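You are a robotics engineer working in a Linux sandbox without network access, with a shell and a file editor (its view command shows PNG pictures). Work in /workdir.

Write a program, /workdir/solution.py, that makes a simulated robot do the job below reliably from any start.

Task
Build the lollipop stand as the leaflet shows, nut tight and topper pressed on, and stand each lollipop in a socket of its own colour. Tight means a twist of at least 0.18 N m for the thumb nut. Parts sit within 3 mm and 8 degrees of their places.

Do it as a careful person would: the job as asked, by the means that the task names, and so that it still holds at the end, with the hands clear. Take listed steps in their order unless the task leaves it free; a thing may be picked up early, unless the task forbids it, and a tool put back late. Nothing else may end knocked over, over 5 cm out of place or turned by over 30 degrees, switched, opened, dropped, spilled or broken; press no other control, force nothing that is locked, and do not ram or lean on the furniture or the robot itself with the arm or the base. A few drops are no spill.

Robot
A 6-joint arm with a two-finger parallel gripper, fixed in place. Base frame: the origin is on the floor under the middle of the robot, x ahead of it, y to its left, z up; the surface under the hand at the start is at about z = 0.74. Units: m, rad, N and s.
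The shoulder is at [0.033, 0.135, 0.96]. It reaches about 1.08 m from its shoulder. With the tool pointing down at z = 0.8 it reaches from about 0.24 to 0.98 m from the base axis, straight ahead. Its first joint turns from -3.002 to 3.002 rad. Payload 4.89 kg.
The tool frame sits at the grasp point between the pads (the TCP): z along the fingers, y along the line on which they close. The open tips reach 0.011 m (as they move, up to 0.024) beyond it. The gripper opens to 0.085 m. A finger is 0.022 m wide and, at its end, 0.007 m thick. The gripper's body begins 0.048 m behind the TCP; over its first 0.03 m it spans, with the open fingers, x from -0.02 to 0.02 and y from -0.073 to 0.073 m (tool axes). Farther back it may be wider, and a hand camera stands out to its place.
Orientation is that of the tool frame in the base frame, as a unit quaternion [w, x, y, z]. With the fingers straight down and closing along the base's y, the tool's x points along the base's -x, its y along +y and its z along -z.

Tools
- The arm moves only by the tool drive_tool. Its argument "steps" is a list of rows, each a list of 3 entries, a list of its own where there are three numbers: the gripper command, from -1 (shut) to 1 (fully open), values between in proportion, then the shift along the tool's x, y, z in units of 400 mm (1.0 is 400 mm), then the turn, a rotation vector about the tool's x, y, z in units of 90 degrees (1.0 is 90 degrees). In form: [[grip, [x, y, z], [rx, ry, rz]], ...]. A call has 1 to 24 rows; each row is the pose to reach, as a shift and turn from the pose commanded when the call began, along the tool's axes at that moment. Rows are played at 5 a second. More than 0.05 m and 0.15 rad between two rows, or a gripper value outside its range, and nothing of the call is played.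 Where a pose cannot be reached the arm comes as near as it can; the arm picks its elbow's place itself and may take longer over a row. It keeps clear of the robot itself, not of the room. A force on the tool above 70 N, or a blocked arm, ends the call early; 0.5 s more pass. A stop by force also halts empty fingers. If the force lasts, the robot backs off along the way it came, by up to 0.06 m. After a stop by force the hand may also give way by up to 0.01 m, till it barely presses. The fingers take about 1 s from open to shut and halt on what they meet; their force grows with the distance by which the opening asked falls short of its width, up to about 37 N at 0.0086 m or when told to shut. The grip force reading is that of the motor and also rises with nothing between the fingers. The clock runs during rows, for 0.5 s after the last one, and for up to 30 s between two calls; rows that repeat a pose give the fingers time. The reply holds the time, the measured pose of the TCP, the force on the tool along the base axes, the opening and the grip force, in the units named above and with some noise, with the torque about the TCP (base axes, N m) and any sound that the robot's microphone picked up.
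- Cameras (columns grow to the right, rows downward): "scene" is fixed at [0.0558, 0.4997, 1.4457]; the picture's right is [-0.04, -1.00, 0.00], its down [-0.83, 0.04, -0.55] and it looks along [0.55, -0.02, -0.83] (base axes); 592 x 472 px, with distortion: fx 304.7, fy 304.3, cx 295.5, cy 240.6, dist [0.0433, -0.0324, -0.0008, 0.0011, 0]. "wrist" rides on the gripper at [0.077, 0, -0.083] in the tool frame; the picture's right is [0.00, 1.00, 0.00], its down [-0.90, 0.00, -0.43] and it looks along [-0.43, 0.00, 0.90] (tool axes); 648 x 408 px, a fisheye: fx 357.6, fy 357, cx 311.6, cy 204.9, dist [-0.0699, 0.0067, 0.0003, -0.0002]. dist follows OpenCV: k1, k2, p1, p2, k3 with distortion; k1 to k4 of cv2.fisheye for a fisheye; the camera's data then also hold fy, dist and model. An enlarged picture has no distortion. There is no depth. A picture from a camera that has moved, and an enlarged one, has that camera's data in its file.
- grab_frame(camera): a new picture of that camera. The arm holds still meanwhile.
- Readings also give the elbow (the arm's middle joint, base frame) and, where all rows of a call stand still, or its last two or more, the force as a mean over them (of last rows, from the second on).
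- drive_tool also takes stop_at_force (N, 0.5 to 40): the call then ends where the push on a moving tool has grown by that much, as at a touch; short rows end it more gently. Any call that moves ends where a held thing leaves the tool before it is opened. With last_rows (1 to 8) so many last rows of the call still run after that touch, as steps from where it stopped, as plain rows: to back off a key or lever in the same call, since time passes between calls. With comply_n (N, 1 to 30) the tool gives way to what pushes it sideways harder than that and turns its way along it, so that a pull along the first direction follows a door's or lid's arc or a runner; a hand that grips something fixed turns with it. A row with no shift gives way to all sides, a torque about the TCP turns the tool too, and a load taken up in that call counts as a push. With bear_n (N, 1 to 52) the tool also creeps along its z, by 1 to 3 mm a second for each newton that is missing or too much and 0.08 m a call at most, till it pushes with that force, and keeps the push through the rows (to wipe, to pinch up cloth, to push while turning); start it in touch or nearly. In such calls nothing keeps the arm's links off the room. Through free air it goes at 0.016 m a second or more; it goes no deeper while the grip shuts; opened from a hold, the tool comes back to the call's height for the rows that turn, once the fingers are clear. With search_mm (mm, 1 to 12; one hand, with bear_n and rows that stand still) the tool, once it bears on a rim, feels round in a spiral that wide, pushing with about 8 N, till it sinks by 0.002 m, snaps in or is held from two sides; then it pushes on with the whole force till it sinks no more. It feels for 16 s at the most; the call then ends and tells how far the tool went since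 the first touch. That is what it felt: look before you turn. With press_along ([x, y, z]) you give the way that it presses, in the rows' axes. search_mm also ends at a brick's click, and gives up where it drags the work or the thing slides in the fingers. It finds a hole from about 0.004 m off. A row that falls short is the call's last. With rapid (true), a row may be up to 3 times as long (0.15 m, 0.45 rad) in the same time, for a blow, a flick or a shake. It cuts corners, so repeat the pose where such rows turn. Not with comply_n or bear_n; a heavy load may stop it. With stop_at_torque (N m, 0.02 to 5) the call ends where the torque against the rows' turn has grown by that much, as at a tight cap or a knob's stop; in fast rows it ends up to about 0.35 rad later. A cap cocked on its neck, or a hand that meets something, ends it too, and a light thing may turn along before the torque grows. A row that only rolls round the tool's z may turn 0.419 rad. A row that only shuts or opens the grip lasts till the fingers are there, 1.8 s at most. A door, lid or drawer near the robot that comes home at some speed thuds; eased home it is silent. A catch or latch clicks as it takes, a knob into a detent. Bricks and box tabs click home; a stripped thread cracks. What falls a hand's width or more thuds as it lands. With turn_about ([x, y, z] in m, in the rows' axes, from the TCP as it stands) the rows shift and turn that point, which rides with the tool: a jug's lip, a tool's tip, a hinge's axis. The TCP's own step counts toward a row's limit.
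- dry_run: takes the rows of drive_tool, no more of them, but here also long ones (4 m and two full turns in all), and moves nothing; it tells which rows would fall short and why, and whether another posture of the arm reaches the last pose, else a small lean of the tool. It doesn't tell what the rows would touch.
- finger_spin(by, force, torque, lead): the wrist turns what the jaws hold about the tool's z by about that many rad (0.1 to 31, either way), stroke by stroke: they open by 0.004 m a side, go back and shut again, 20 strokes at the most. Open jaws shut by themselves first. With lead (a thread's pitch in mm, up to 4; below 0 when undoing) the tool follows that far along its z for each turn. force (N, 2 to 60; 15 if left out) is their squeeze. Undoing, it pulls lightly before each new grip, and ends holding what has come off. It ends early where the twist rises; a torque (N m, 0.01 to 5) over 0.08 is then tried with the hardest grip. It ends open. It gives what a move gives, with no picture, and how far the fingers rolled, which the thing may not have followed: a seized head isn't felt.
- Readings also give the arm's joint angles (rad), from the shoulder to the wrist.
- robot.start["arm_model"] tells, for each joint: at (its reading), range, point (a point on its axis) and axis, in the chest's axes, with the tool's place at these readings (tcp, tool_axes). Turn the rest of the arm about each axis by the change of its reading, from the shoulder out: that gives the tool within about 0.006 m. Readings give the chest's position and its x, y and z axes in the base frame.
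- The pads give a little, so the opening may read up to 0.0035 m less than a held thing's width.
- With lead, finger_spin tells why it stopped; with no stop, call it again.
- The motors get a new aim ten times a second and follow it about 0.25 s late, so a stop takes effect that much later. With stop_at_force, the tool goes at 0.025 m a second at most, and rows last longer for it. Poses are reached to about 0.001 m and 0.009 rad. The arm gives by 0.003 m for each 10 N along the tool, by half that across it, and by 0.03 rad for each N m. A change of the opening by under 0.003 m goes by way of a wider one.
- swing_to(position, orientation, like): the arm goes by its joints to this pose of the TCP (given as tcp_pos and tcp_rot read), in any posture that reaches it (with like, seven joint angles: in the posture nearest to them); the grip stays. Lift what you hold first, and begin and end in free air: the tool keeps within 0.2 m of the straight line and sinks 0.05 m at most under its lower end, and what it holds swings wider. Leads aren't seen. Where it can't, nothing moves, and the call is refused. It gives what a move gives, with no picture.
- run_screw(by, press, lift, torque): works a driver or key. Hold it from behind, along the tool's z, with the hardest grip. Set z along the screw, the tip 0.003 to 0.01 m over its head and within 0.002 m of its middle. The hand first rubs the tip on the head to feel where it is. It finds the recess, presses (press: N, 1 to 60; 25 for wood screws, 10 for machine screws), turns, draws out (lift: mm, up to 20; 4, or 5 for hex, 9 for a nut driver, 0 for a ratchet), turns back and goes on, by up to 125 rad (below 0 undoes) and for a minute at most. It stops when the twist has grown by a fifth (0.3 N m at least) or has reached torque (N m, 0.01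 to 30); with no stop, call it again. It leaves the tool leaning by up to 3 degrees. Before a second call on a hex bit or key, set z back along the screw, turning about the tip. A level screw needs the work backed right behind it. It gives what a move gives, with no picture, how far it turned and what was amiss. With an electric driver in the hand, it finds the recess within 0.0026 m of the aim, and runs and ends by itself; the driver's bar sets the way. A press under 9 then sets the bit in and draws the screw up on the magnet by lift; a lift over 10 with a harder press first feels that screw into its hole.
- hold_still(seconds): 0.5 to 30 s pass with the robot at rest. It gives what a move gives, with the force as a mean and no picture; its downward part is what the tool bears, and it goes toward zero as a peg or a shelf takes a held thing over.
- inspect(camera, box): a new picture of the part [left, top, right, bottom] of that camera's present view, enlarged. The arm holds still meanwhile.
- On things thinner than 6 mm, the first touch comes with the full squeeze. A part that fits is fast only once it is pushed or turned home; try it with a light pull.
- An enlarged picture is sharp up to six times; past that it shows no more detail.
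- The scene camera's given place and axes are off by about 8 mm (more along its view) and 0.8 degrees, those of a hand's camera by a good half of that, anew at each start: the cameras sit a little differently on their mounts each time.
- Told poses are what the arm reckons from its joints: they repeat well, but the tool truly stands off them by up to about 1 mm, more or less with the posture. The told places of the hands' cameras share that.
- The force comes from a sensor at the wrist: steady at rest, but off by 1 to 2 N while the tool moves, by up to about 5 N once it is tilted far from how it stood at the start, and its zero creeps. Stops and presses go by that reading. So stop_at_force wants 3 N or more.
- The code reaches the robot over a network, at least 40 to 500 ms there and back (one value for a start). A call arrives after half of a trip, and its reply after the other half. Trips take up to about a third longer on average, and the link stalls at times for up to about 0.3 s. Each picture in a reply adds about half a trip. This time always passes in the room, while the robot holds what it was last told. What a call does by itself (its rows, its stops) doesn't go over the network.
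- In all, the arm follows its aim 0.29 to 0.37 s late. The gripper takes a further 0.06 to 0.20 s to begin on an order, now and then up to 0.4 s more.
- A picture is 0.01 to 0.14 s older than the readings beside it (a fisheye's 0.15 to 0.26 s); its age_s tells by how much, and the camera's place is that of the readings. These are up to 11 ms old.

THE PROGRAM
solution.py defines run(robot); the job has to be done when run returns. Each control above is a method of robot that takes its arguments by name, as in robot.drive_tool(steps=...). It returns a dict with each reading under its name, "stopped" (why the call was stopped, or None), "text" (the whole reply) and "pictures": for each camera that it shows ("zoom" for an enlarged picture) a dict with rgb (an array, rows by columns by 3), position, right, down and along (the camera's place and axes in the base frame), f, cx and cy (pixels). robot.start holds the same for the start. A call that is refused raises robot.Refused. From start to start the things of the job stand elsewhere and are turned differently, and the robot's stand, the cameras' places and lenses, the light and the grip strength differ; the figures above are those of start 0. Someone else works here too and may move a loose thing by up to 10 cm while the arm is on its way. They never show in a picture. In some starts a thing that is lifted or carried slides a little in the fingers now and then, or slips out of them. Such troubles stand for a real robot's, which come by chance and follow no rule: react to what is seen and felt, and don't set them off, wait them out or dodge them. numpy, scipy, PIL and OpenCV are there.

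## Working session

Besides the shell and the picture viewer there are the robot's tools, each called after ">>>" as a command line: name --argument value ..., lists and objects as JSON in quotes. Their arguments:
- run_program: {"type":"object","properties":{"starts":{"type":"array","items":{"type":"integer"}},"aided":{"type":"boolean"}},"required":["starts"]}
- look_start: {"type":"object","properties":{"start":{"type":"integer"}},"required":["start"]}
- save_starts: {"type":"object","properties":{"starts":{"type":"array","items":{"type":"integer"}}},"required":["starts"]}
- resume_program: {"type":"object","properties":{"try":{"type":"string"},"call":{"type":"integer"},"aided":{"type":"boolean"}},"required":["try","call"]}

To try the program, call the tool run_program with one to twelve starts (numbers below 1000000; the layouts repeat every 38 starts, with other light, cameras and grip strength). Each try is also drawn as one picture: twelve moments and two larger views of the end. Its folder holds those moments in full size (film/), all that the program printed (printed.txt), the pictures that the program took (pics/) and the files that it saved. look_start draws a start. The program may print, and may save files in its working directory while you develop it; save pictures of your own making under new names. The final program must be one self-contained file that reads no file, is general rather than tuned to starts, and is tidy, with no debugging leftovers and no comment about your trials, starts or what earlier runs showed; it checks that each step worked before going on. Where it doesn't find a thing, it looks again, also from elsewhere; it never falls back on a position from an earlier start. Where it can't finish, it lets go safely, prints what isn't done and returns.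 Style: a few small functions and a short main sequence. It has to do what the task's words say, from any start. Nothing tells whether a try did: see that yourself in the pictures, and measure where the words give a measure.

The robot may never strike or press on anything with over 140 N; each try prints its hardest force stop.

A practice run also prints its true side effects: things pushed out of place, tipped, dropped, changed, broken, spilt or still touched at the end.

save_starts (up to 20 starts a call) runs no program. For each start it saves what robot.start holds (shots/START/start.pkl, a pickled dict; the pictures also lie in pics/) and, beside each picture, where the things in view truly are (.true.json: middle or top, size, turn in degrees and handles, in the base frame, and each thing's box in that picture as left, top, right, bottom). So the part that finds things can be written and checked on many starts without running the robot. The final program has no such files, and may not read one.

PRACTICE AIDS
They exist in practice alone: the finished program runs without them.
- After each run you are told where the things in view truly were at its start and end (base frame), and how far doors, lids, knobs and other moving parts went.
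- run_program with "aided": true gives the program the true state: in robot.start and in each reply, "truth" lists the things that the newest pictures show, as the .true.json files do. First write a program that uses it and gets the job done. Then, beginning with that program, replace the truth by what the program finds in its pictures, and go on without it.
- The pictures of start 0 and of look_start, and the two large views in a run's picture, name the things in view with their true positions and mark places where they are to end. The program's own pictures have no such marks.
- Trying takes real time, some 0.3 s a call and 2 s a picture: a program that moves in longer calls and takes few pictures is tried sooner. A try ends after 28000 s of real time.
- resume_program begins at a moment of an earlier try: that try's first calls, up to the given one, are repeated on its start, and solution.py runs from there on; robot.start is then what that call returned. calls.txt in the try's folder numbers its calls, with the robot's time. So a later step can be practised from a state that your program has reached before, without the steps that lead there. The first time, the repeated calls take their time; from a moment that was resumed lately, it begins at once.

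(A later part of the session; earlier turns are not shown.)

```bash
cd /workdir/dev; cat src/20_vision.py src/30_detect.py
```

```text
# ---------------------------------------------------------------- pictures and model fitting

TABLE_RGB = np.array([75.0, 98.0, 122.0], np.float32)
HUES = {  # hue and its tolerance (degrees), least saturation
    "table": (-123, 30, 0.055), "wood": (58, 9, 0.11), "pink": (3, 12, 0.11), "red": (25, 10, 0.22),
    "orange": (43, 8, 0.2), "yellow": (79, 12, 0.15), "green": (155, 35, 0.1), "purple": (-58, 24, 0.1)}


def white_balance(pictures):
    """Gains that give the table's blue its usual colour."""
    rgb = np.float32([cv2.blur(picture["rgb"], (3, 3))[::4, ::4] for picture in pictures]).reshape(-1, 3)
    blueness = (rgb[:, 2] - rgb[:, 0]) / (rgb.sum(1) + 1)
    return TABLE_RGB / np.median(rgb[(blueness > min(0.06, np.percentile(blueness, 90))) & (rgb.sum(1) > 100)], 0)


class View:
    """A picture with its camera's pose, corrected by `fix`; `blind` marks what is hidden."""

    def __init__(self, picture, balance, fix=np.eye(4)):
        self.rgb = picture["rgb"].astype(np.float32) * balance
        axes = np.column_stack([picture[name] for name in ("right", "down", "along")])
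        self.camera, self.f = frame(picture["position"], turn(rotvec_of(axes))) @ fix, picture["f"]
        self.middle = np.array([picture["cx"], picture["cy"]])
        self.blind = np.zeros(self.rgb.shape[:2], np.uint8)
        smooth = cv2.GaussianBlur(self.rgb, (0, 0), 0.8)
        light = smooth.mean(2)
        r, g, b = np.moveaxis(smooth / (3 * light[..., None] + 6), 2, 0)
        saturation, hue = cv2.cartToPolar(r - g, (r + g) / 2 - b, angleInDegrees=True)
        masks = {name: (abs((hue - mean + 180) % 360 - 180) < spread) & (saturation > least)
                 for name, (mean, spread, least) in HUES.items()}
        table = masks["table"]
        self.level = np.median(light[table]) if table.mean() > 0.03 else 0.5 * np.percentile(light, 90)
        plain = (saturation < 0.1) & ~table
        masks["white"] = plain & (light > 0.9 * self.level)
        masks["grey"] = plain & (light > 0.55 * self.level)
        masks["black"] = plain & (light < 0.62 * self.level)
        masks["dark"] = plain | (light < 0.62 * self.level)  # even where it glares
        masks["metal"] = ~table & ~masks["pink"]
        self.masks = masks

    def behind(self, solids):
        """The same view with what these convex solids cover left out."""
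        view = copy(self)
        view.blind = self.blind.copy()
        for points in solids:
            pixels = self.project(points.reshape(-1, 3)).clip(-9000, 9000)
            cv2.fillConvexPoly(view.blind, cv2.convexHull(pixels.round().astype(np.int32)), 1)
        return view

    def moved(self, fix):
        view = copy(self)
        view.camera = self.camera @ fix
        return view

    def depth(self, points):
        return (points - place_of(self.camera)) @ axis_of(self.camera)

    def project(self, points):
        local = (points - place_of(self.camera)) @ self.camera[:3, :3]
        return self.f * local[..., :2] / np.maximum(local[..., 2:], 0.01) + self.middle

    def lift(self, pixels, height):
        """The points at this height that the pixels show."""
        flat = (np.asarray(pixels) - self.middle) / self.f
        rays = np.concatenate([flat, np.ones_like(flat[..., :1])], -1) @ self.camera[:3, :3].T
        eye = place_of(self.camera)
        return eye + rays * (height - eye[2]) / np.minimum(rays[..., 2:], -0.05)

    def scale(self, point):
        """Pixels for a metre at this point."""
        return self.f / max(self.depth(point), 0.01)

    def shows(self, points):
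        return sample(1 - self.blind, self.project(points)) > 0.99

    def looks_down_on(self, point):
        return angle_between(place_of(self.camera) - point, UP) < 1.15


def sample(image, pixels):
    """The image's values at these pixels; zero outside it."""
    flat = np.asarray(pixels, np.float32).reshape(-1, 2)
    grid = np.pad(flat, ((0, -len(flat) % 256 or 256), (0, 0))).reshape(-1, 256, 2)
    values = cv2.remap(np.asarray(image, np.float32), grid, None, cv2.INTER_LINEAR)
    return values.reshape(-1, *image.shape[2:])[:len(flat)].reshape(np.shape(pixels)[:-1] + image.shape[2:])


def silhouette(view, pose, piece):
    """The corners of a convex piece's outline: in the piece's frame, and in the picture."""
    pixels = view.project(apply(pose, piece.points))
    corners = cv2.convexHull(pixels.astype(np.float32), returnPoints=False).ravel()
    return piece.points[corners], pixels[corners]


def sides(polygon):
    """Outward normals and lengths of a convex polygon's sides."""
    steps = np.roll(polygon, -1, 0) - polygon
    return unit(steps[:, ::-1] * [1, -1]), np.linalg.norm(steps, axis=1)


def outline(view, pose, shape):
    """For each coloured piece: visible points of its outline, with their normals in the picture."""
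    hulls = [silhouette(view, pose, piece) for piece in shape]
    covers = []
    for corners, polygon in hulls:
        nearness = 1 / np.maximum(view.depth(apply(pose, corners)), 0.01)
        plane = np.linalg.lstsq(np.c_[polygon, np.ones(len(polygon))], nearness, rcond=None)[0]
        normals = sides(polygon)[0]
        covers.append((normals, (normals * polygon).sum(1), plane, polygon.min(0) - 2, polygon.max(0) + 2))
    for piece, (corners, polygon), own in zip(shape, hulls, covers):
        if piece.colour is None or len(polygon) < 3:
            continue
        normals, lengths = sides(polygon)
        ends = np.cumsum(lengths)
        count = int(np.clip(ends[-1] / 4, 12, 120))
        marks = (np.arange(count) + 0.5) * ends[-1] / count
        side = np.searchsorted(ends, marks)
        share = ((ends[side] - marks) / lengths[side])[:, None]
        points = share * corners[side] + (1 - share) * corners[(side + 1) % len(corners)]
        world = apply(pose, points)
        pixels, depth = view.project(world), view.depth(world)
        seen = sample(1 - view.blind, pixels + 3 * normals[side]) * sample(1 - view.blind, pixels) > 0.99
        for other, (walls, limits, plane, low, high) in zip(shape, covers):
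            if other is not piece and (low < own[4]).all() and (high > own[3]).all():
                outside = (pixels @ walls.T - limits).max(1)
                behind = (pixels @ plane[:2] + plane[2]) * (depth - 0.0005) > 1
                seen &= outside > 0.05 if other.colour == piece.colour else (outside > 1.5) | ~behind
        if seen.any():
            yield piece.colour, points[seen], pixels[seen], normals[side][seen]


def find_edges(view, colour, pixels, normals, reach):
    """How far along each normal the colour ends, and whether a clear edge lies there."""
    offsets = np.arange(-reach - 4, reach + 4.1, 0.5)
    lines = pixels[:, None] + offsets[:, None] * normals[:, None]
    rgb = sample(view.rgb, lines)
    change = np.zeros(lines.shape[:2])
    change[:, 2:-2] = np.linalg.norm(rgb[:, 4:] - rgb[:, :-4], axis=2) / view.level
    if colour == "hole":
        light = np.log(rgb.mean(2) + 8)
        gate = np.clip(3 * (np.roll(light, -4, 1) - np.roll(light, 4, 1)), 0, 1)
    else:
        too_dark = (rgb.mean(2) < 0.35 * view.level) & (colour in LOLLIPOPS)
        share = cv2.blur(np.maximum(sample(view.masks[colour], lines), too_dark), (5, 1))
        gate = np.roll(share, 5, 1) * (1 - 0.6 * np.roll(share, -5, 1))
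    score = np.sqrt(change) * (gate + 0.03) * (1 - 0.4 * (offsets / (reach + 4)) ** 2)
    rows = np.arange(len(pixels))[:, None]
    best = score[:, 8:-8].argmax(1)[:, None] + 8
    near = best + np.arange(-3, 4)
    around = near[rows, change[rows, near].argmax(1)[:, None]] + np.arange(-3, 4)
    weights = np.maximum(change[rows, around] - 0.6 * change[rows, around].max(1, keepdims=True), 0) + 1e-9
    clear = (gate[rows, best] > 0.3) & (change[rows, best] > 0.1)
    return (weights * offsets[around]).sum(1) / weights.sum(1), clear[:, 0]


Edges = namedtuple("Edges", "view points normals marks clear")


def match_edges(view, pose, shape, reach):
    """Pair the model's outline with the picture's edges, up to `reach` metres from it."""
    pixels_off = int(np.clip(reach * view.scale(place_of(pose)), 2, 45))
    parts = [(np.zeros((0, 3)), np.zeros((0, 2)), np.zeros(0), np.zeros(0, bool))]
    for colour, points, pixels, normals in outline(view, pose, shape):
        offsets, clear = find_edges(view, colour, pixels, normals, pixels_off)
        parts.append((points, normals, (pixels * normals).sum(1) + offsets, clear))
    return Edges(view, *map(np.concatenate, zip(*parts)))


def misses(edges, pose):
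    return (edges.view.project(apply(pose, edges.points)) * edges.normals).sum(1) - edges.marks


def fit(shape, pose, views, play, reach, pivot=None):
    """Fit a shape to the pictures. `play` is the expected error of the pose: three shifts and three turns
    along its own axes or those of a pivot. Returns the pose with the share of outline that matched."""
    start = pose if pivot is None else pivot
    back, state, play = inv(start) @ pose, np.zeros(6), np.asarray(play, float)
    for stage in np.geomspace(reach, 0.001, 4):
        matches = [match_edges(view, pose, shape, stage) for view in views]
        clear = np.concatenate([edges.clear for edges in matches])
        soft = np.concatenate([np.full(len(edges.clear), max(0.6, 0.3 * stage * edges.view.scale(place_of(pose))))
                               for edges in matches])

        def errors(six):
            moved = start @ twist(six * play) @ back
            return np.concatenate([misses(edges, moved) for edges in matches])

        for _ in range(5):
            error = errors(state)
            slope = np.stack([(errors(state + 1e-3 * step) - error) / 1e-3 for step in np.eye(6)], 1)
            weight = 0.3 * clear / (1 + (error / soft) ** 2) ** (1 if stage == reach else 2)
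            state -= np.linalg.solve(slope.T @ (slope * weight[:, None]) + np.eye(6), slope.T @ (weight * error) + state)
        pose = start @ twist(state * play) @ back
    return pose, float((clear & (abs(errors(state)) < 2 * soft)).sum() / max(len(clear), 25))



# ---------------------------------------------------------------- finding things in pictures

FLAT = (0.01, 0.01, 0.0003, 0.001, 0.001, 0.2)
RESTING = (0.006, 0.006, 0.001, 0.01, 0.01, 0.15)
LEANING = (0.006, 0.006, 0.005, 0.25, 0.25, 0.15)
LYING = (0.003, 0.006, 0.006, 0.15, 0.06, 1e-6)
ON_POST = (0.001, 0.001, 0.001, 0.01, 0.01, 0.05)
IN_SOCKET = (0.001, 0.001, 0.001, 0.05, 0.05, 0.05)


def ground_grid(views, height, step):
    """Points at this height, all over what the views show."""
    rims = []
    for view in views:
        corners = view.lift(np.array(list(product(*[(0, size) for size in view.blind.shape[::-1]]))), height)
        rims.append(np.clip(corners, place_of(view.camera) - 240 * step, place_of(view.camera) + 240 * step))
    low, high = np.min(rims, (0, 1)), np.max(rims, (0, 1))
    x, y = np.meshgrid(np.arange(low[0], high[0] + step, step), np.arange(low[1], high[1] + step, step))
    return np.stack([x, y, np.full_like(x, height)], -1)


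def colour_at(view, colour, points):
    return sample(view.masks[colour] * (1 - view.blind), view.project(points))


def round_patches(view, kind, height):
    """The most likely middles of round patches of a kind's colour and size."""
    grid = ground_grid([view], height, kind.radius / 5)
    rings = np.hypot(*np.mgrid[-8:9, -8:9])
    inner, outer = rings < 4.6, (rings > 5.9) & (rings < 8.1)
    kernel = inner / inner.sum() - 0.8 * outer / outer.sum()
    score = cv2.GaussianBlur(cv2.filter2D(colour_at(view, kind.colour, grid), -1, kernel), (3, 3), 0.6)
    peaks = (score > 0.3) & (score == cv2.dilate(score, np.ones((9, 9))))
    return grid[peaks][np.argsort(-score[peaks])[:kind.count + 4]]


def colour_match(view, poses, shape):
    """For each pose: the share of points inside the pieces that show the piece's colour."""
    shares = []
    weights = np.clip(1.4 * (np.arange(24) * 0.755 % 1) - 0.2, 0, 1)[:, None]
    for piece in shape:
        if piece.colour in view.masks:
            picked = (np.arange(24) * 0.57 % 1 * len(piece.points)).astype(int)
            inside = weights * piece.points[picked] + (1 - weights) * piece.points[::-1][picked]
            inside = 0.92 * inside + 0.08 * piece.points.mean(0)
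            shares.append(colour_at(view, piece.colour, apply(poses, inside)).mean(-1))
    return np.mean(shares, 0)


def on_its_side(tilt):
    return np.sin(tilt) > 0.8


def resting_poses(kind, spot, tilt):
    """Poses of a part whose middle is at or near this spot; a lying part's x points down."""
    yaws = np.radians(np.arange(0, 360, 4) if on_its_side(tilt) else np.arange(0, 180, 5) if kind.keyed else [0])
    axes = turn(yaws[:, None] * UP) @ turn([0, tilt, 0])
    steps = np.arange(-6, 7) * (0.004 if kind is LONG_SLEEVE else 0)
    offsets = np.unique(list(product(steps, steps, [0])), axis=0)
    offsets = offsets[np.argsort(apart(offsets, 0))]
    return (frame(spot + offsets[:, None], axes) @ frame(-kind.middle * UP)).reshape(-1, 4, 4)


def refit(thing, views, reach, floor):
    """The thing as these views show it, starting from where it was thought to be. If it seems sunk
    into the floor, it lies higher up along the line of sight."""
    kind, tilt = thing.kind, tilt_of(thing.pose)
    shape = kind.shape[:-1] if thing.in_socket else kind.shape  # its stick is mostly hidden
    if on_its_side(tilt):
        plays = [LYING]
    elif kind.keyed:
        plays = [RESTING]
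    else:
        plays = [LEANING] if np.sin(tilt) > 0.1 or kind.has_ball else [RESTING, LEANING]
    best = Thing(kind, thing.pose, -1)
    for play in plays:
        if best.score < 0.85:
            pose, score = fit(shape, thing.pose, views, play, reach, frame(thing.middle, thing.pose[:3, :3]))
            if score > best.score + 0.1:
                best = Thing(kind, pose, score)
    sunk = floor.rise(best.middle[None], 0) + min(kind.rests, key=lambda rest: abs(rest[0] - tilt))[1]
    ray = place_of(views[0].camera) - best.middle
    return Thing(kind, shifted(best.pose, max(sunk, 0) * ray / ray[2]), best.score)


def guesses_in(view, kind, rack):
    """Rough poses for each place where the view seems to show this kind of part."""
    for tilt, height in kind.rests:
        for spot in round_patches(view, kind, TABLE + height):
            poses = resting_poses(kind, spot, tilt)
            match = colour_match(view, poses, kind.shape)
            if match.max() > 0.3 and view.shows(spot):
                yield poses[match.argmax()]
    for _, mouth in RACK.sockets * kind.is_lollipop:
        pose = rack.pose @ frame(mouth - SOCKET_DEPTH * UP)
        if colour_match(view, pose, kind.shape[:2]) > 0.55:
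            yield pose


def overlap(a, b):
    """Whether two things would fill the same space."""
    cores = [thing.middle + np.linspace(-1, 1, 5)[:, None] * axis_of(thing.pose)
             * max(0, thing.kind.length - thing.kind.middle - thing.kind.radius) for thing in (a, b)]
    return np.linalg.norm(cores[0][:, None] - cores[1], axis=2).min() < max(a.kind.radius, b.kind.radius) + 0.006


def likeliest(things, counts):
    """The best of these sightings: one to a place, and no more of a kind than its count."""
    kept = []
    for thing in sorted(things, key=lambda thing: -thing.score):
        if not any(overlap(thing, other) for other in kept) \
                and sum(other.kind is thing.kind for other in kept) < counts[thing.kind]:
            kept.append(thing)
    return kept


def find_rectangle(views, colour, size, yaws, grid, allowed=1):
    """The pose of the rectangle on this grid that is best filled with a colour and ringed by the table."""
    step = grid[0, 1, 0] - grid[0, 0, 0]
    inside, table = (np.max([colour_at(view, name, grid) for view in views], 0) for name in (colour, "table"))
    half = int(np.hypot(*size) / 2 / step) + 5
    cells = step * np.stack(np.meshgrid(*2 * [np.arange(-half, half + 1)], [0]), -1)[:, :, 0]
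    found = []
    for yaw in yaws:
        beyond = (abs(cells @ turn(yaw * UP))[..., :2] - np.divide(size, 2)).max(-1)
        inner, outer = beyond < 0, (beyond > 0) & (beyond < 3 * step)
        score = allowed * (cv2.filter2D(inside, -1, inner / inner.sum()) + cv2.filter2D(table, -1, outer / outer.sum()))
        found.append((score.max(), yaw, grid.reshape(-1, 3)[score.argmax()]))
    score, yaw, spot = max(found, key=lambda entry: entry[0])
    if score < 1:
        raise Trouble("the rack, the tray or the leaflet is not in sight")
    return frame(spot * [1, 1, 0] + TABLE * UP, turn(yaw * UP))


def best_fit(shape, poses, views, play, reach):
    return max((fit(shape, pose, views, play, reach) for pose in poses), key=lambda entry: entry[1])


def find_fixtures(views):
    """The rack, the tray, the leaflet that stands behind the rack, and the wall behind that."""
    grid, yaws = ground_grid(views, TABLE + 0.008, 0.006), np.radians(np.arange(0, 180, 3))
    board = find_rectangle(views, "wood", (0.218, 0.159), yaws, grid)
    rack = Thing(RACK, *best_fit(RACK.shape, spun(board, [0, np.pi]), views, FLAT, 0.008))
    views = [view.behind(solids_of([rack])) for view in views]
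    board = find_rectangle(views, "wood", (0.274, 0.051), yaws, grid)
    tray = Thing(TRAY, *fit(TRAY.shape, board, views, FLAT, 0.008))
    front = rack.pose if place_of(rack.pose) @ rack.pose[:3, 1] > 0 else spun(rack.pose, np.pi)
    behind_rack = (abs(apply(inv(front), grid)[..., :2] - [0, 0.25]) < [0.4, 0.2]).all(-1)
    yaws = bearing(front[:3, 0]) + np.radians(np.arange(-20, 21, 2))
    edge = find_rectangle(views, "white", (0.436, 0.04), yaws, grid, behind_rack) @ frame([0, -0.02, 0])
    leaflet = Thing(LEAFLET, *fit(LEAFLET.shape, edge, views, FLAT, 0.03))
    return [rack, tray, leaflet, Thing(WALL, frame(place_of(leaflet.pose), front[:3, :3]))]


def bare_places(views):
    """Points with nothing but table around them, well away from its edges."""
    grid = ground_grid(views, TABLE, 0.01)
    table = np.max([colour_at(view, "table", grid) for view in views], 0)
    inland = cv2.erode(cv2.dilate(table, np.ones((19, 19))), np.ones((39, 39)), borderValue=0)
    return grid[::3, ::3][(cv2.erode(table, np.ones((7, 7))) * inland)[::3, ::3] > 0.5]


def find_foot(view):
    """The pose of the foot's disc, or None."""
    fits = [fit([DISC], frame(spot - FOOT.middle * UP), [view], (0.02, 0.02, 0.005, 1e-6, 1e-6, 1e-6), 0.015)
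            for spot in round_patches(view, FOOT, TABLE + FOOT.middle)]
    return next((pose for pose, score in fits if score > 0.5), None)


def find_fingertips(views, guess):
    """The pixel of the shut fingers' edge: their outline is the one thing that is never table."""
    solid = np.uint8(np.mean([view.masks["table"] for view in views], 0) < 0.1)
    labels = cv2.connectedComponents(cv2.morphologyEx(solid, cv2.MORPH_OPEN, np.ones((9, 9))))[1]
    fingers = labels == labels[int(guess[1]) + 60, int(guess[0])]
    top = np.argmax(fingers.sum(1) > 20)
    tips = np.array([np.flatnonzero(fingers[top + 10]).mean(), top])
    if np.linalg.norm(tips - guess) > 60:
        raise Trouble("the fingertips are not in sight")
    return tips


def calibrate(views, tips, tips_pixel):
    """The error of the camera's given pose, and the foot's pose, from views of the foot. `tips` holds
    the place of the fingertips for each view."""
    discs = [find_foot(view) for view in views]
    if any(disc is None for disc in discs):
        raise Trouble("the foot is not in sight")
    matches = [match_edges(view, disc, [DISC], 0.002) for view, disc in zip(views, discs)]
    play = np.array([0.005] * 3 + [0.01] * 3 + [0.02, 0.02, 0.001])
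    middle = np.mean([place_of(disc) for disc in discs], 0) * [1, 1, 0] + TABLE * UP

    def errors(state):
        fix, foot = twist((state * play)[:6]), frame(middle + (state * play)[6:])
        rims = [misses(edges._replace(view=edges.view.moved(fix)), foot)[edges.clear] for edges in matches]
        seen = np.mean([view.moved(fix).project(point) for view, point in zip(views, tips)], 0)
        return np.concatenate([*rims, np.tile(seen - tips_pixel, 30), state])

    state = least_squares(errors, np.zeros(9), loss="soft_l1", f_scale=0.7).x
    if np.percentile(abs(errors(state)), 85) > 1.2:
        raise Trouble("the pictures of the foot disagree")
    return twist((state * play)[:6]), frame(middle + (state * play)[6:])


def stick_end(view, pose, expected):
    """The pixel at which a lollipop's stick ends: its grey and both of its edges run up to there.
    Where it hardly stands out from what is behind it, the end nearest to the expected one wins."""
    spine = along(pose, np.arange(0.05, -0.035, -0.0004)[:, None])
    pixels, scale = view.project(spine), view.f / view.depth(spine)
    across = unit(pixels[-1] - pixels[0])[::-1] * [1, -1] * scale[:, None]
    lines = pixels + np.multiply.outer([0, 0.0013, -0.0013, 0.0027, -0.0027, 0.0041, -0.0041], across)
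    core, inner, outer, beyond = np.split(cv2.blur(sample(view.rgb, lines), (3, 1)), [1, 3, 5])

    def contrast(step):
        return np.minimum(np.linalg.norm(step, axis=-1) / (0.25 * view.level), 1)

    tint = core[0] / (core[0].sum(1, keepdims=True) + 6)
    foreign = np.linalg.norm(tint - np.median(tint[:40], 0), axis=1) > 0.05
    edged = np.minimum(contrast(outer - inner), contrast(2 * outer - inner - beyond)).mean(0)
    ended = contrast(np.roll(core[0], 2, 0) - np.roll(core[0], -2, 0))
    strayed = np.minimum(np.linalg.norm(pixels - view.project(expected), axis=1) / scale / 0.004, 1)
    return pixels[(np.cumsum(np.where(foreign, -2, edged - 0.45)) + 3 * ended - 4 * strayed).argmax()]


def fit_held(thing, tool, view):
    """A held part as the view shows it; it may have slid, or turned between the pads."""
    kind, ball = thing.kind, thing.kind.has_ball

    def pivot(pose):
        x = unit(np.cross(tool[:3, 1], axis_of(pose)))
        return frame(along(pose, kind.grip), np.column_stack([x, np.cross(axis_of(pose), x), axis_of(pose)]))

    def swung(pose, angles):
        return pivot(pose) @ frame(np.zeros(3), turn(np.outer(angles, [0, 1, 0]))) @ inv(pivot(pose)) @ pose

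    snug = (0.001, 0.0007, 0.0015, 0.06 if ball else 0.01, 0.1 if ball else 0.02, 0.05 if kind.keyed else 1e-6)
    loose = (0.006, 0.001, 0.006, 0.2 if ball else 0.02, 0.2, 0.1 if kind.keyed else 1e-6)
    best, score = fit(kind.shape, thing.pose, [view], snug, 0.006, pivot(thing.pose))
    for guess in swung(thing.pose, [0, 0.2, -0.2, 0.45, -0.45, 0.8, -0.8]):
        if score < 0.72:
            other = fit(kind.shape, guess, [view], loose, 0.012, pivot(guess))
            best, score = other if other[1] > score + 0.15 else (best, score)
    if kind.is_lollipop and axis_of(best) @ axis_of(tool) < -0.4:
        guesses = swung(best, np.linspace(-0.6, 0.6, 241))
        end = stick_end(view, best, place_of(thing.pose))
        off = np.linalg.norm(view.project(place_of(guesses)) - end, axis=1) / view.scale(place_of(best))
        guess = guesses[np.hypot(off / 0.0005, angle_between(axis_of(guesses), axis_of(thing.pose)) / 0.1).argmin()]
        best, score = fit(kind.shape, guess, [view], snug, 0.0015, pivot(guess))
    return Thing(kind, best, score)
```

```bash
cd /workdir/dev; cat src/40_plan.py src/50_arm.py
```

```text
# ---------------------------------------------------------------- keeping clear

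BACK_OFF, MAX_REACH = 0.025, 0.808


class Relief:
    """How high things stand over each point of the table. Whatever is above it can come straight down."""

    CELL, CORNER, SIZE = 0.002, np.array([-0.8, -1.4]), 1400

    def __init__(self, solids, ground=TABLE):
        self.solids, self.ground, self.maps = sorted(solids, key=lambda points: points[:, 2].max()), ground, {}

    def widened(self, margin):
        if margin not in self.maps:
            heights = self.maps[margin] = np.full((self.SIZE, self.SIZE), self.ground, np.float32)
            for points in self.solids:
                rim = cv2.convexHull(np.int32(16 * (points[:, :2] - self.CORNER) / self.CELL))
                top = max(points[:, 2].max(), self.ground)
                cv2.fillConvexPoly(heights, rim, top, shift=4)
                cv2.polylines(heights, [rim], True, top, int(2 * margin / self.CELL), shift=4)
        return self.maps[margin]

    def rise(self, points, margin):
        """How far each set of points has to rise to clear what stands within this margin of it."""
        cells = np.int32((points[..., :2] - self.CORNER) / self.CELL + 0.5).clip(0, self.SIZE - 1)
        return (self.widened(margin)[cells[..., 1], cells[..., 0]] - points[..., 2]).max(-1)


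ALOFT = Relief([], TABLE + 0.265)  # over everything that belongs on the table


def skin(solids, spacing):
    """Points all over the faces of these lofts."""
    points = []
    for corners in solids:
        counts = [int(np.linalg.norm(np.diff(corners, axis=axis), axis=-1).max() / spacing) + 2 for axis in range(3)]
        grid = np.einsum("ai,bj,ck,ijkd->abcd", *[np.linspace([1, 0], [0, 1], count) for count in counts], corners)
        outside = np.ones(counts, bool)
        outside[1:-1, 1:-1, 1:-1] = False
        points.append(grid[outside])
    return np.concatenate(points)


@lru_cache(None)
def finger_points(width, gap):
    """Where the fingers pass between this opening and this grip."""
    return skin(finger_solids(gap) + finger_solids(width)[:2] + finger_solids(width)[4:6], 0.007)


def part_points(kind):
    rims = np.concatenate([piece.points[::3] for piece in kind.shape])
    return np.concatenate([rims * scale for scale in (1, 0.75, 0.5, 0.25)])


BODY_POINTS = skin(BODY_SOLIDS + CAMERA_SOLIDS, 0.014)
BODY_POINTS = np.concatenate([BODY_POINTS, BODY_POINTS - BACK_OFF * UP])
HAND_POINTS = np.concatenate([BODY_POINTS, finger_points(0, FULL_GAP)])


def line(poses, step=0.04):
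    """Rows along these poses, at most a step and 0.13 rad apart."""
    poses = np.asarray(poses)
    turns = rotvec_of(np.swapaxes(poses[:-1, :3, :3], 1, 2) @ poses[1:, :3, :3])
    shifts = np.diff(place_of(poses), axis=0)
    efforts = np.maximum(np.linalg.norm(shifts, axis=1) / step, np.linalg.norm(turns, axis=1) / 0.13) + 1e-9
    ends = np.cumsum(efforts)
    marks = np.linspace(0, ends[-1], int(ends[-1]) + 2)[1:]
    leg = np.searchsorted(ends, marks).clip(0, len(ends) - 1)
    share = (1 - (ends[leg] - marks) / efforts[leg])[:, None]
    return list(frame(place_of(poses[leg]) + share * shifts[leg], poses[leg, :3, :3] @ turn(share * turns[leg])))


def within_reach(tools):
    """These poses, drawn toward the shoulder where they are too far and away from it where too near."""
    for _ in range(5):
        arm = posture(tools)
        outward = np.maximum(-arm.room, 0) - np.maximum(arm.reach - MAX_REACH - 0.003, 0)
        tools = shifted(tools, outward[..., None] * unit((place_of(tools) - SHOULDER) * [1, 1, 0]))
    return tools


def made_safe(tools, relief, points):
    """These poses, raised until the arm and these points of the tool are well clear."""
    rise = np.maximum(relief.rise(apply(tools, points), 0.016) + 0.02, relief.rise(posture(tools).links, 0.07) + 0.07)
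    return shifted(tools, np.maximum(rise, 0)[..., None] * UP)


def crossing(start, end, relief, points):
    """Rows that take the tool straight up, over whatever is in the way, and straight down."""
    ends = np.array([start, end])
    rolls, offsets = posture(ends).roll, place_of(ends) - SHOULDER
    size = max(apart(*offsets) / 0.015, abs(rolls[1] - rolls[0]) / 0.1, angle_between(*axis_of(ends)) / 0.06)
    blend = np.linspace([1, 0], [0, 1], int(size) + 2)
    level = blend @ offsets * [1, 1, 0]
    level = unit(level) * np.maximum(apart(level, 0), blend @ np.minimum(apart(offsets, 0), 0.45))[:, None]
    tools = tool_pose(SHOULDER + level + blend @ offsets * UP, unit(blend @ axis_of(ends)), blend @ rolls)
    for _ in range(2):
        heights = maximum_filter1d(made_safe(tools, relief, points)[:, 2, 3], 5)
        tools[:, 2, 3] = np.minimum(np.maximum.accumulate(heights), np.maximum.accumulate(heights[::-1])[::-1])
        tools = within_reach(tools)
    up, down = (within_reach(shifted(low, np.linspace(0, high[2, 3] - low[2, 3], 8)[1:, None] * UP))
                for low, high in ((start, tools[0]), (end, tools[-1])))
    return line([start, *up, tools[0]]) + line(tools) + line([tools[-1], *down[::-1], end])


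# ---------------------------------------------------------------- choosing how to hold a part

LEANS, SPINS = np.radians(np.arange(-10, 131, 10)), np.radians(np.arange(0, 360, 10))
OPENINGS = ((0.018, 0.005, 0), (0.014, 0.002, 0.7), (0.007, 0.002, 2))  # beyond the part's width, margin, cost
SKEWS = [(np.pi, 1.1, 3, 2)] + [(side * skew, 0.8, most, cost) for side in (-1, 1)  # turn, range of leans, cost
                                for skew, most, cost in ((0.55, 3, 2), (0.8, 1.3, 5))]
HALT_COST = 6

Grip = namedtuple("Grip", "cost tool gap kind")


@dataclass(eq=False)
class Spot:
    """Where a part may be put: a pose on a host, or on the table without one."""
    seat: np.ndarray
    host: Thing = None
    depth: float = 0  # how far the part slides on to its seat
    onward: float = 0  # the cost of taking it on from there

    @property
    def pose(self):
        return self.host.pose @ self.seat if self.host else self.seat


@lru_cache(None)
def holds(kind):
    """Tool poses in a part's frame, for each lean from its axis and each spin about it, with what each
    lean costs. A ball's stem should be in the camera's sight; to be laid down it may also be gripped askew."""
    axes = turn(np.outer(np.pi - LEANS, [0, 1, 0]))
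    pad = 0.0013 + PAD_HALF * (abs(np.cos(LEANS)) + abs(np.sin(LEANS)))
    heights = np.where(LEANS < 1.6, np.maximum(kind.grip, pad), np.minimum(kind.grip, kind.length - pad))
    leaning = frame(np.outer(heights, UP) - (tip_reach(kind.width) - PAD_HALF) * axes[:, :, 2], axes)
    by_stick = kind.width < 0.01
    costs = np.where(by_stick & (LEANS < 1.1), np.inf, 8 * kind.has_ball * np.maximum(0.4 - LEANS, 0))
    ways = [(leaning, costs)]
    for skew, least, most, cost in SKEWS[:1 if by_stick else None] * kind.has_ball:
        chosen = leaning[(least < LEANS) & (LEANS < most)]
        ways.append((spun(chosen, skew), np.full(len(chosen), cost)))
    leaning, costs = map(np.concatenate, zip(*ways))
    return spun(np.eye(4), SPINS) @ leaning[:, None], costs[:, None]


def judge(relief, kind, tools):
    """For each tool pose: its cost (endless where it won't do), the pose raised as far as the
    fingers need, and the opening to use there."""
    arm, tilt, skew = posture(tools), np.pi - tilt_of(tools), abs(tools[..., 2, 1])
    raised = posture(shifted(tools, 0.06 * UP))
    reach, room = np.maximum(arm.reach, raised.reach), np.minimum(arm.room, raised.room)
    strain = ((tilt / 0.7) ** 2 + (skew / 0.2) ** 2 + 0.1 * abs(arm.roll) + (np.maximum(reach - 0.76, 0) / 0.04) ** 2
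              + (np.maximum(0.06 - room, 0) / 0.04) ** 2)
    good = (tilt < 1.02) & (skew < 0.38) & (reach < MAX_REACH) & (room > 0) & (abs(arm.roll) < 3)
    for margin, cost in ((0.07, 3), (0.06, 4), (0.05, np.inf)):
        strain[good] += np.where(relief.rise(arm.links[good], margin) > -margin, cost, 0)
    good[good] = relief.rise(apply(tools[good], BODY_POINTS), 0.008) < -0.006
    most_rise = 0.0085 if kind.has_ball else min(0.006, 0.35 * kind.length)
    costs, rises = np.full((2, len(OPENINGS)) + good.shape, np.inf)
    for level, (extra, margin, cost) in enumerate(OPENINGS):
        fingers = apply(tools[good], finger_points(kind.width, kind.width + extra))
        rises[level][good] = rise = np.maximum(relief.rise(fingers, margin) + 0.0012, 0)
        costs[level][good] = np.where(rise < most_rise, strain[good] + cost + rise / 0.003, np.inf)
    best = costs.argmin(0)
    rise = np.minimum(np.take_along_axis(rises, best[None], 0)[0], 1)
    return Grip(costs.min(0), shifted(tools, rise[..., None] * UP), kind.width + np.array(OPENINGS)[best, 0], kind)


def effort(tools, present):
    """The cost of getting to these tool poses."""
    rolled = abs(posture(tools).roll - posture(present).roll)
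    tilted = angle_between(axis_of(tools), axis_of(present))
    return 0.3 * rolled + 0.6 * tilted + 2 * apart(place_of(tools), place_of(present)) + (rolled + tilted > 0.1)


def cheapest(grips, extra):
    total = grips.cost + extra
    best = np.unravel_index(total.argmin(), total.shape)
    return Grip(total[best], grips.tool[best], grips.gap[best], grips.kind)


def cost_of_spot(relief, kind, spot):
    """The cost of putting a part there, for each hold that it may come in."""
    cost = judge(relief, kind, spot.pose @ holds(kind)[0]).cost
    if kind.keyed and spot.host:
        return np.minimum(cost, np.roll(cost, len(SPINS) // 2, 1))
    return cost.min(1, keepdims=True) + 0 * SPINS


def pick_options(thing, obstacles):
    """Every grip on a thing where it is. A ring that lies on its side may be stood on either end."""
    kind, ends = thing.kind, [thing]
    if kind.keyed:
        obstacles = obstacles + [piece.points for piece in thing.pieces if piece.colour not in (None, "hole")]
    if kind.reversible and on_its_side(tilt_of(thing.pose)):
        ends.append(thing.reversed)
    grips = judge(Relief(obstacles), kind, np.array([end.pose for end in ends])[:, None, None] @ holds(kind)[0])
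    return grips._replace(cost=grips.cost + holds(kind)[1])


def plan_route(scene, thing, obstacles, goals, present):
    """The best grip on a thing, and the spots to take it to: the goals and, where it has to change
    its hold on the way, halts. Without goals, any halt will do."""
    kind, relief, picks = thing.kind, Relief(obstacles), pick_options(thing, obstacles)
    onward = reduce(np.minimum, [cost_of_spot(relief, kind, goal) for goal in goals], np.inf)
    direct = cheapest(picks, onward).cost <= picks.cost.min() + HALT_COST + 2
    later = relief if goals else Relief(obstacles + solids_of(scene.stand_before(kind)))
    halts = [] if direct else scene.halts(kind, later)
    costs = [cost_of_spot(later, kind, halt) for halt in halts]
    for _ in range(3):
        for halt, cost in zip(halts, costs):
            halt.onward = HALT_COST + (cost + holds(kind)[1] + (onward if goals else 0)).min()
            onward = np.minimum(onward, cost + halt.onward)
    failures = sum(close_to(picks.tool, tool) for tool in scene.failed_grips)
    return cheapest(picks, onward + effort(picks.tool, present) + 20 * failures), goals + halts


def plan_pick(scene, thing, goals, present):
    """The best route for a thing. A lollipop whose ball is hemmed in is first lifted out by its stick."""
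    obstacles = solids_of(scene.things(but=thing))
    plans = [plan_route(scene, thing, obstacles, goals, present)]
    for kind in BY_THE_STICK.get(thing.kind, []) if plans[0][0].cost > 30 else []:
        onward = min([cost_of_spot(Relief(obstacles), thing.kind, goal).min() for goal in goals], default=0)
        grip, halts = plan_route(scene, Thing(kind, thing.pose), obstacles, [], present)
        plans.append((grip._replace(cost=grip.cost + 20 + onward), halts))
    return min(plans, key=lambda plan: plan[0].cost)


def plan_put(scene, kind, hold, spots, present):
    """The best of these spots for a part that has this pose in the hand, and the grip that leaves it there."""
    relief, options = Relief(solids_of(scene.things())), [(Grip(np.inf, None, None, kind), None)]
    for spot in spots:
        tools = spun(spot.pose, np.array([0, np.pi]) if kind.keyed and spot.host else SPINS) @ inv(hold)
        options.append((cheapest(judge(relief, kind, tools), spot.onward + effort(tools, present)), spot))
    return min(options, key=lambda option: option[0].cost)


# ---------------------------------------------------------------- the robot

WIDE, NEAR, AHEAD = [106, 0, 518, 230], [150, 70, 474, 270], [250, 0, 374, 100]  # parts of the wrist camera's view
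SHUT_TIPS = np.array([0.011, 0, 0.0195])


class Arm:
    """The robot with its last readings, the pose last asked of it, and its camera's corrections."""

    def __init__(self, robot):
        self.robot, self.sounds = robot, ""
        self.read(robot.start)
        self.aim, self.readings, self.gap = self.pose, 1, FULL_GAP
        self.fix, self.balance = np.eye(4), None
        self.held = None  # a thing with its pose in the tool's frame

    def read(self, reply):
        if "tcp_pos" in reply:
            self.pose = frame(reply["tcp_pos"], Rotation.from_quat(np.roll(reply["tcp_rot"], -1)).as_matrix())
            self.width, self.torque = reply["width"], reply["wrist_torque"][2]
            self.sounds += reply.get("text", "").partition("heard:")[2].partition("\n")[0]
        return reply

    def call(self, control, **arguments):
        try:
            return self.read(getattr(self.robot, control)(**arguments))
        except self.robot.Refused as refusal:
            raise Trouble(str(refusal)) from refusal

    def track(self, aim):
        """Rows count from the pose last asked, which is never told: average it from the readings."""
        error = inv(aim) @ self.pose
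        six = np.concatenate([place_of(error), rotvec_of(error[:3, :3])])
        lost = np.linalg.norm(six[:3]) > 0.003 or np.linalg.norm(six[3:]) > 0.03
        self.readings = 1 if lost else min(self.readings + 1, 5)
        self.aim = aim @ twist(six / self.readings)

    def drive(self, poses, **options):
        """Play rows. Returns why they were stopped, or None."""
        for first in range(0, len(poses), 20):
            chunk = np.array(line([self.aim, poses[first]])[:-1][:4] + list(poses[first:first + 20]))
            rows = [[2 * float(self.gap) / FULL_GAP - 1, (place_of(row) / 0.4).tolist(),
                     (rotvec_of(row[:3, :3]) / (np.pi / 2)).tolist()] for row in inv(self.aim) @ chunk]
            stopped = self.call("drive_tool", steps=rows, **options)["stopped"]
            self.track(self.pose if stopped else chunk[-1])
            self.check_hold()
            if stopped:
                self.readings = 0
                return stopped
        return None

    def check_hold(self):
        """If the held part is gone, open the fingers at once: they may have shut on something else."""
        if self.held and self.width < max(self.held.kind.width / 2, self.held.kind.width - 0.009):
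            kind, self.held = self.held.kind, None
            self.set_gap(kind.width + 0.007)
            raise Trouble(f"the {kind.name} slipped out of the fingers")

    def move(self, rows):
        """Play rows that lead through free air."""
        stopped = self.drive(rows + rows[-1:])
        if stopped or np.linalg.norm(place_of(self.pose) - place_of(rows[-1])) > 0.01:
            raise Trouble(stopped or "the arm fell short")

    def slide(self, *poses):
        """Go straight from pose to pose."""
        self.move([row for leg in zip((self.aim,) + poses, poses) for row in line(leg)])

    @property
    def points(self):
        """Points all over the hand and what it holds."""
        held = [apply(self.held.pose, part_points(self.held.kind))] if self.held else []
        return np.concatenate([HAND_POINTS] + held)

    def travel(self, goal, relief):
        self.move(crossing(self.aim, goal, relief, self.points))

    def set_gap(self, gap):
        self.gap = gap
        self.drive(2 * [self.aim])

    def snap(self, box=WIDE):
        return self.call("inspect", camera="wrist", box=box)["pictures"]["zoom"]

    def look(self, box=WIDE):
        return View(self.snap(box), self.balance, self.fix).behind(hand_solids(self.pose, self.width))


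def lookout(target, height, roll=0.0, lean=0.0, angle=0.2):
    """A tool pose at this height from which the camera sees a point at this angle from the fingers'
    direction. The fingers lean away from the robot by `lean`."""
    z = np.sin(lean) * heading(bearing(target - SHOULDER)) - np.cos(lean) * UP
    tool = tool_pose(target * [1, 1, 0] + height * UP, z, np.float64(roll))
    for _ in range(3):
        eye, ray = apply(tool, EYE)[0], tool[:3, :3] @ [-np.sin(angle), 0, np.cos(angle)]
        tool = tool_pose(place_of(tool) + target - (eye + ray * (target[2] - eye[2]) / ray[2]), z, np.float64(roll))
    return within_reach(tool)


def survey_poses(foot, turned=0.0):
    """Tool poses whose pictures cover the table round the foot."""
    middle = bearing(foot - SHOULDER) + 0.13 + turned
    far = min(apart(foot, SHOULDER) + 0.27, 0.83)
    rows = [(far, 1.24, 0.11, angle) for angle in (-0.6, -0.2, 0.2, 0.6)]
    rows += [(far / 2 + 0.1, 1.15, 0, angle) for angle in (0.6, 0, -0.6)]
    return [lookout(SHOULDER * [1, 1, 0] + radius * heading(middle + angle) + TABLE * UP, height, 3 * turned, lean)
            for radius, height, lean, angle in rows]


def foot_poses(foot):
    """Tool poses that show the foot from five sides."""
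    return [lookout(foot, *way) for way in ((1.06, -2.2, 0.25, 0.2), (1.06, -1.1, 0, 0), (1.06, 0, -0.2, 0.25),
                                            (1.14, 1.1, 0, 0.3), (1.06, 2.2, 0.1, -0.05))]
```

```bash
cd /workdir/dev; cat src/55_scene.py
```

```text
# ---------------------------------------------------------------- what is where

SURE = 0.75  # a sighting with a lower score gives way to a better one


class Scene:
    """The fixtures, the stand with all that is on it, and the loose parts."""

    def __init__(self, views, foot):
        self.rack, self.tray, self.leaflet, self.wall = find_fixtures(views)
        self.foot, self.stand, self.loose, self.doubts, self.failed_grips = foot, [foot], [], [], []
        self.bare, self.floor = bare_places(views), Relief([self.rack.pieces[0].points, self.tray.pieces[0].points])
        self.discover(views)

    def things(self, but=None):
        return [thing for thing in [self.rack, self.tray, self.leaflet, self.wall] + self.stand + self.loose
                if thing is not but]

    @property
    def tiers(self):
        return [thing for thing in self.stand if thing.kind.sockets]

    def stand_before(self, kind):
        """The stand as it may be by the time that a part of this kind has its turn."""
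        stand = [thing for thing in stacked_on(self.foot.pose) if STACK[thing.kind] < STACK.get(kind, 1)]
        sockets = free_sockets([], stand) if kind.is_lollipop else {}
        return stand + [Thing(lollipop, spot.pose) for lollipop, spots in sockets.items() for spot in spots]

    def loose_parts(self, kind):
        return [thing for thing in self.loose if thing.kind is kind]

    def missing(self, kind):
        """How many parts of a kind are in no place that is known for sure."""
        return kind.count - sum(thing.kind is kind and thing.score > SURE for thing in self.stand + self.loose)

    def relief(self):
        """For crossing the table: it also clears loose parts that have been moved unseen."""
        return Relief(solids_of(self.things(but=self.wall)), TABLE + 0.07)

    def unhidden(self, view, thing):
        """The view without what may stand in front of a thing."""
        others = solids_of(other for other in self.things(but=self.wall) if other is not thing)
        return view.behind(points for points in others if points[:, 2].max() > thing.middle[2]
                           and 0 < view.depth(points.mean(0)) < view.depth(thing.middle))

    def sightings(self, view, kind):
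        """The parts of a kind that a view seems to show, within reach and not at too low an angle."""
        for pose in guesses_in(view, kind, self.rack):
            middle = along(pose, kind.middle)
            if 0.25 < apart(middle, SHOULDER) < 1.15 and view.looks_down_on(middle):
                thing = refit(Thing(kind, pose), [view], 0.005 + kind.radius / 10, self.floor)
                if thing.score > 0.5:
                    yield thing

    def discover(self, views):
        """Look for the parts whose places are not known for sure."""
        counts = {kind: self.missing(kind) for kind in LOOSE}
        unsure = [thing for thing in self.loose if thing.score <= SURE]
        self.loose = [thing for thing in self.loose if thing.score > SURE]
        views = [view.behind(solids_of(self.stand + self.loose + [self.leaflet])) for view in views]
        found = [thing for view in views for kind in LOOSE if counts[kind] > 0 for thing in self.sightings(view, kind)
                 if not any(overlap(thing, other) for other in self.loose)]
        for thing in found:
            thing.score -= 0.12 * self.doubted(thing)
        for thing in likeliest(unsure + [thing for thing in found if thing.score > 0.3], counts):
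            if thing not in unsure and (again := refit(thing, views, 0.006, self.floor)).score > 0.5:
                thing.pose = again.pose
            self.loose.append(thing)

    def observe(self, view):
        """Bring the loose parts up to date with a view."""
        for thing in list(self.loose):
            if view.shows(thing.middle) and (clear := self.unhidden(view, thing)).shows(thing.middle):
                seen = refit(thing, [clear], 0.006, self.floor) if view.depth(thing.middle) < 0.3 else None
                if seen and seen.score > 0.7:
                    thing.pose, thing.score = seen.pose, max(thing.score, seen.score)
                elif is_gone(thing, clear):
                    self.loose.remove(thing)
        self.discover([view])

    def confirm(self, thing, view):
        """Make sure of a thing from close by: it may have been moved, or lie otherwise than it seemed."""
        clear = self.unhidden(view, thing)
        seen = refit(thing, [clear], 0.008, self.floor)
        for other in self.sightings(clear, thing.kind):
            if other.score > seen.score + 0.06 and overlap(other, thing):
                seen = other
        if seen.score > (0.5 if seen.in_socket else max(0.72 - 0.06 * self.doubted(thing), 0.5)):
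            thing.pose, thing.score = seen.pose, 1
        else:
            self.loose.remove(thing)
            self.doubts.append(thing)
        self.observe(view)
        if thing not in self.loose:
            raise NotThere(f"the {thing.kind.name} is not where it was")

    def doubted(self, thing):
        return sum(doubt.kind is thing.kind and overlap(thing, doubt) for doubt in self.doubts)

    def shape_among(self, things, pose):
        """The shape of these things in a pose's frame, with all else that may hide them."""
        return [Piece(piece.colour if thing in things else None, apply(inv(pose), piece.points))
                for thing in dict.fromkeys(things + self.stand + self.loose) for piece in thing.pieces]

    def fit_stand(self, views, guess, reach):
        """Move the stand as a whole to where the views show it, if they do."""
        shape = [Piece(None if thing.kind.is_lollipop else piece.colour, apply(inv(self.foot.pose), piece.points))
                 for thing in self.stand for piece in thing.pieces]
        pose, score = fit(shape, guess, views, (0.005, 0.005, 0.0005, 1e-6, 1e-6, 0.05), reach)
        if score > 0.5:
            change = pose @ inv(self.foot.pose)
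            for thing in self.stand:
                thing.pose = change @ thing.pose
        return score > 0.5

    def find_stand(self, views):
        """Find the stand, wherever it has been pushed, and how its tiers are turned."""
        tiers = self.tiers
        for tier in tiers:
            tier.pose = frame(along(self.foot.pose, STACK[tier.kind]), tier.pose[:3, :3])
        if not self.fit_stand(views, self.foot.pose, 0.005):
            shifts = 0.008 * np.array(list(product(range(-15, 16), range(-15, 16), [0])))
            yaws = np.radians(np.arange(-90, 90, 8) if tiers else [0])
            guesses = np.concatenate([shifted(pose, shifts) for pose in spun(self.foot.pose, yaws)])
            shape = self.shape_among(tiers or [self.foot], self.foot.pose)
            match = sum(colour_match(view, guesses, shape) for view in views)
            if not self.fit_stand(views, guesses[match.argmax()], 0.015):
                raise Trouble("the stand is not in sight")
        for tier in tiers:
            self.fit_part(tier, views, 0.008)

    def fit_part(self, thing, views, reach):
        """Refine the pose of a part of the stand, or of the rack, if the views show it."""
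        play = (0.002, 0.002, 0.001, 0.003, 0.003, 0.06)
        pose, score = fit(self.shape_among([thing], thing.pose), thing.pose, views, play, reach)
        if score > 0.45:
            thing.pose = pose
        return score > 0.45

    def fit_host(self, host, view):
        """Refine the pose of what a part is to go on or in."""
        if host is self.foot and self.fit_stand([view], host.pose, 0.005):
            self.fit_part(host, [view], 0.003)
        elif host is self.foot or not self.fit_part(host, [view], 0.005):
            raise Trouble(f"the {host.kind.name} is not where it was")

    def shows(self, thing, views):
        """Whether the views show a part in its place on the stand. A lollipop may lean in its socket."""
        shape = [piece._replace(colour=None) if piece.colour == "grey" else piece
                 for piece in self.shape_among([thing], thing.pose)]
        if thing.kind.is_lollipop:
            return any(fit(shape, thing.pose, [view], IN_SOCKET, 0.007)[1] > 0.33 for view in views)
        return fit(shape, thing.pose, views, ON_POST, 0.004)[1] > 0.45

    def halts(self, kind, relief):
        """Free spots where a part may be left for a while: upright, in the rack or on the table, or lying."""
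        free = self.bare[(relief.rise(self.bare[:, None], max(0.07, kind.radius + 0.02)) < 0.001)
                         & (apart(self.bare, self.foot.middle) > 0.2 + kind.radius)]
        places = []
        for place in free[np.argsort(abs(apart(free, SHOULDER) - 0.55) + 0.3 * apart(free, self.foot.middle))]:
            if len(places) < 3 and all(apart(place, other) > 0.1 for other in places):
                places.append(place)
        spots = [Spot(frame(place)) for place in places] if not kind.is_lollipop else [
            Spot(frame(mouth - SOCKET_DEPTH * UP), self.rack, SOCKET_DEPTH) for _, mouth in RACK.sockets
            if relief.rise(apply(self.rack.pose, mouth), 0.016) < 0.002]
        lying = [rest for rest in kind.rests if on_its_side(rest[0])] + [(np.pi / 2, 0.0255)] * (kind is TOPPER)
        for place, (tilt, height), yaw in product(places, lying, (-1.5, 0, 1.5)):
            axes = turn((bearing(place - SHOULDER) + yaw) * UP) @ turn([0, tilt, 0])
            middle = place + height * UP + 0.02 * axes[:, 2] * [1, 1, 0]
            spots.append(Spot(frame(middle, axes) @ frame(-kind.middle * UP)))
        return spots


def stacked_on(foot):
    return [Thing(kind, shifted(foot, height * UP)) for kind, height in STACK.items()]


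def free_sockets(stand, tiers):
    """For each kind of lollipop, the empty sockets of its colour on these tiers."""
    free = {}
    for tier in tiers:
        for colour, mouth in tier.kind.sockets:
            spot = Spot(frame(mouth - SOCKET_DEPTH * UP), tier, SOCKET_DEPTH)
            if all(apart(place_of(spot.pose), thing.middle) > 0.02 for thing in stand):
                free.setdefault(LOLLIPOPS[colour], []).append(spot)
    return free


def is_gone(thing, view):
    """Whether the view shows bare table or board where a thing should be."""
    ring = thing.middle + 0.75 * thing.kind.radius * heading(np.arange(12) * np.pi / 6)
    own, table, wood = (colour_at(view, colour, ring).mean() for colour in (thing.kind.colour, "table", "wood"))
    return own < 0.25 and table + wood > 0.6 and view.looks_down_on(thing.middle)


def roughly_find_foot(arm):
    """Where the foot is: from the fixed camera, or else from a sweep with the hand's."""
    picture = arm.robot.start["pictures"]["scene"]
    for angle in np.array([0, 0.5, -0.5, 1, -1, 1.5, -1.5, 0]) + bearing(place_of(arm.pose)):
        for spot in round_patches(View(picture, white_balance([picture])), FOOT, TABLE + FOOT.middle):
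            return spot
        arm.travel(lookout(0.6 * heading(angle) + TABLE * UP, 1.24), ALOFT)
        picture = arm.snap()
    raise Trouble("the foot is not in sight")


def find_post(arm, disc):
    """The foot, turned as its flat post is: from an enlarged picture straight down the post."""
    arm.travel(lookout(along(disc, POST_TOP), 1.03, angle=0), ALOFT)
    guesses, play = spun(disc, np.radians(np.arange(0, 180, 20))), (0.002, 0.002, 0.0003, 1e-6, 1e-6, 0.3)
    return Thing(FOOT, *best_fit(POST_END, guesses, [arm.look(AHEAD)], play, 0.004))


def survey(arm):
    """Look the table over with shut fingers, and measure the camera's own pose on the way."""
    arm.gap = 0
    spot = roughly_find_foot(arm)
    for turned in (0, 0.15, -0.15):
        try:
            pictures, tools = [], []
            for pose in foot_poses(spot) + survey_poses(spot, turned):
                arm.travel(pose, ALOFT)
                pictures.append(arm.snap())
                tools.append(arm.pose)
            arm.balance = white_balance(pictures)
            views = [View(picture, arm.balance) for picture in pictures]
            tips = [apply(tool, SHUT_TIPS)[0] for tool in tools]
            spot = next((place_of(disc) for disc in map(find_foot, views[::-1]) if disc is not None), spot)
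            arm.fix, disc = calibrate(views[:5], tips, find_fingertips(views, views[0].project(tips[0])))
            if (foot := find_post(arm, disc)).score <= SURE:
                raise Trouble("the post is not in sight")
            return Scene([view.moved(arm.fix).behind(hand_solids(tool, 0)) for view, tool in zip(views, tools)], foot)
        except Trouble as trouble:
            failure = trouble
    raise failure
```

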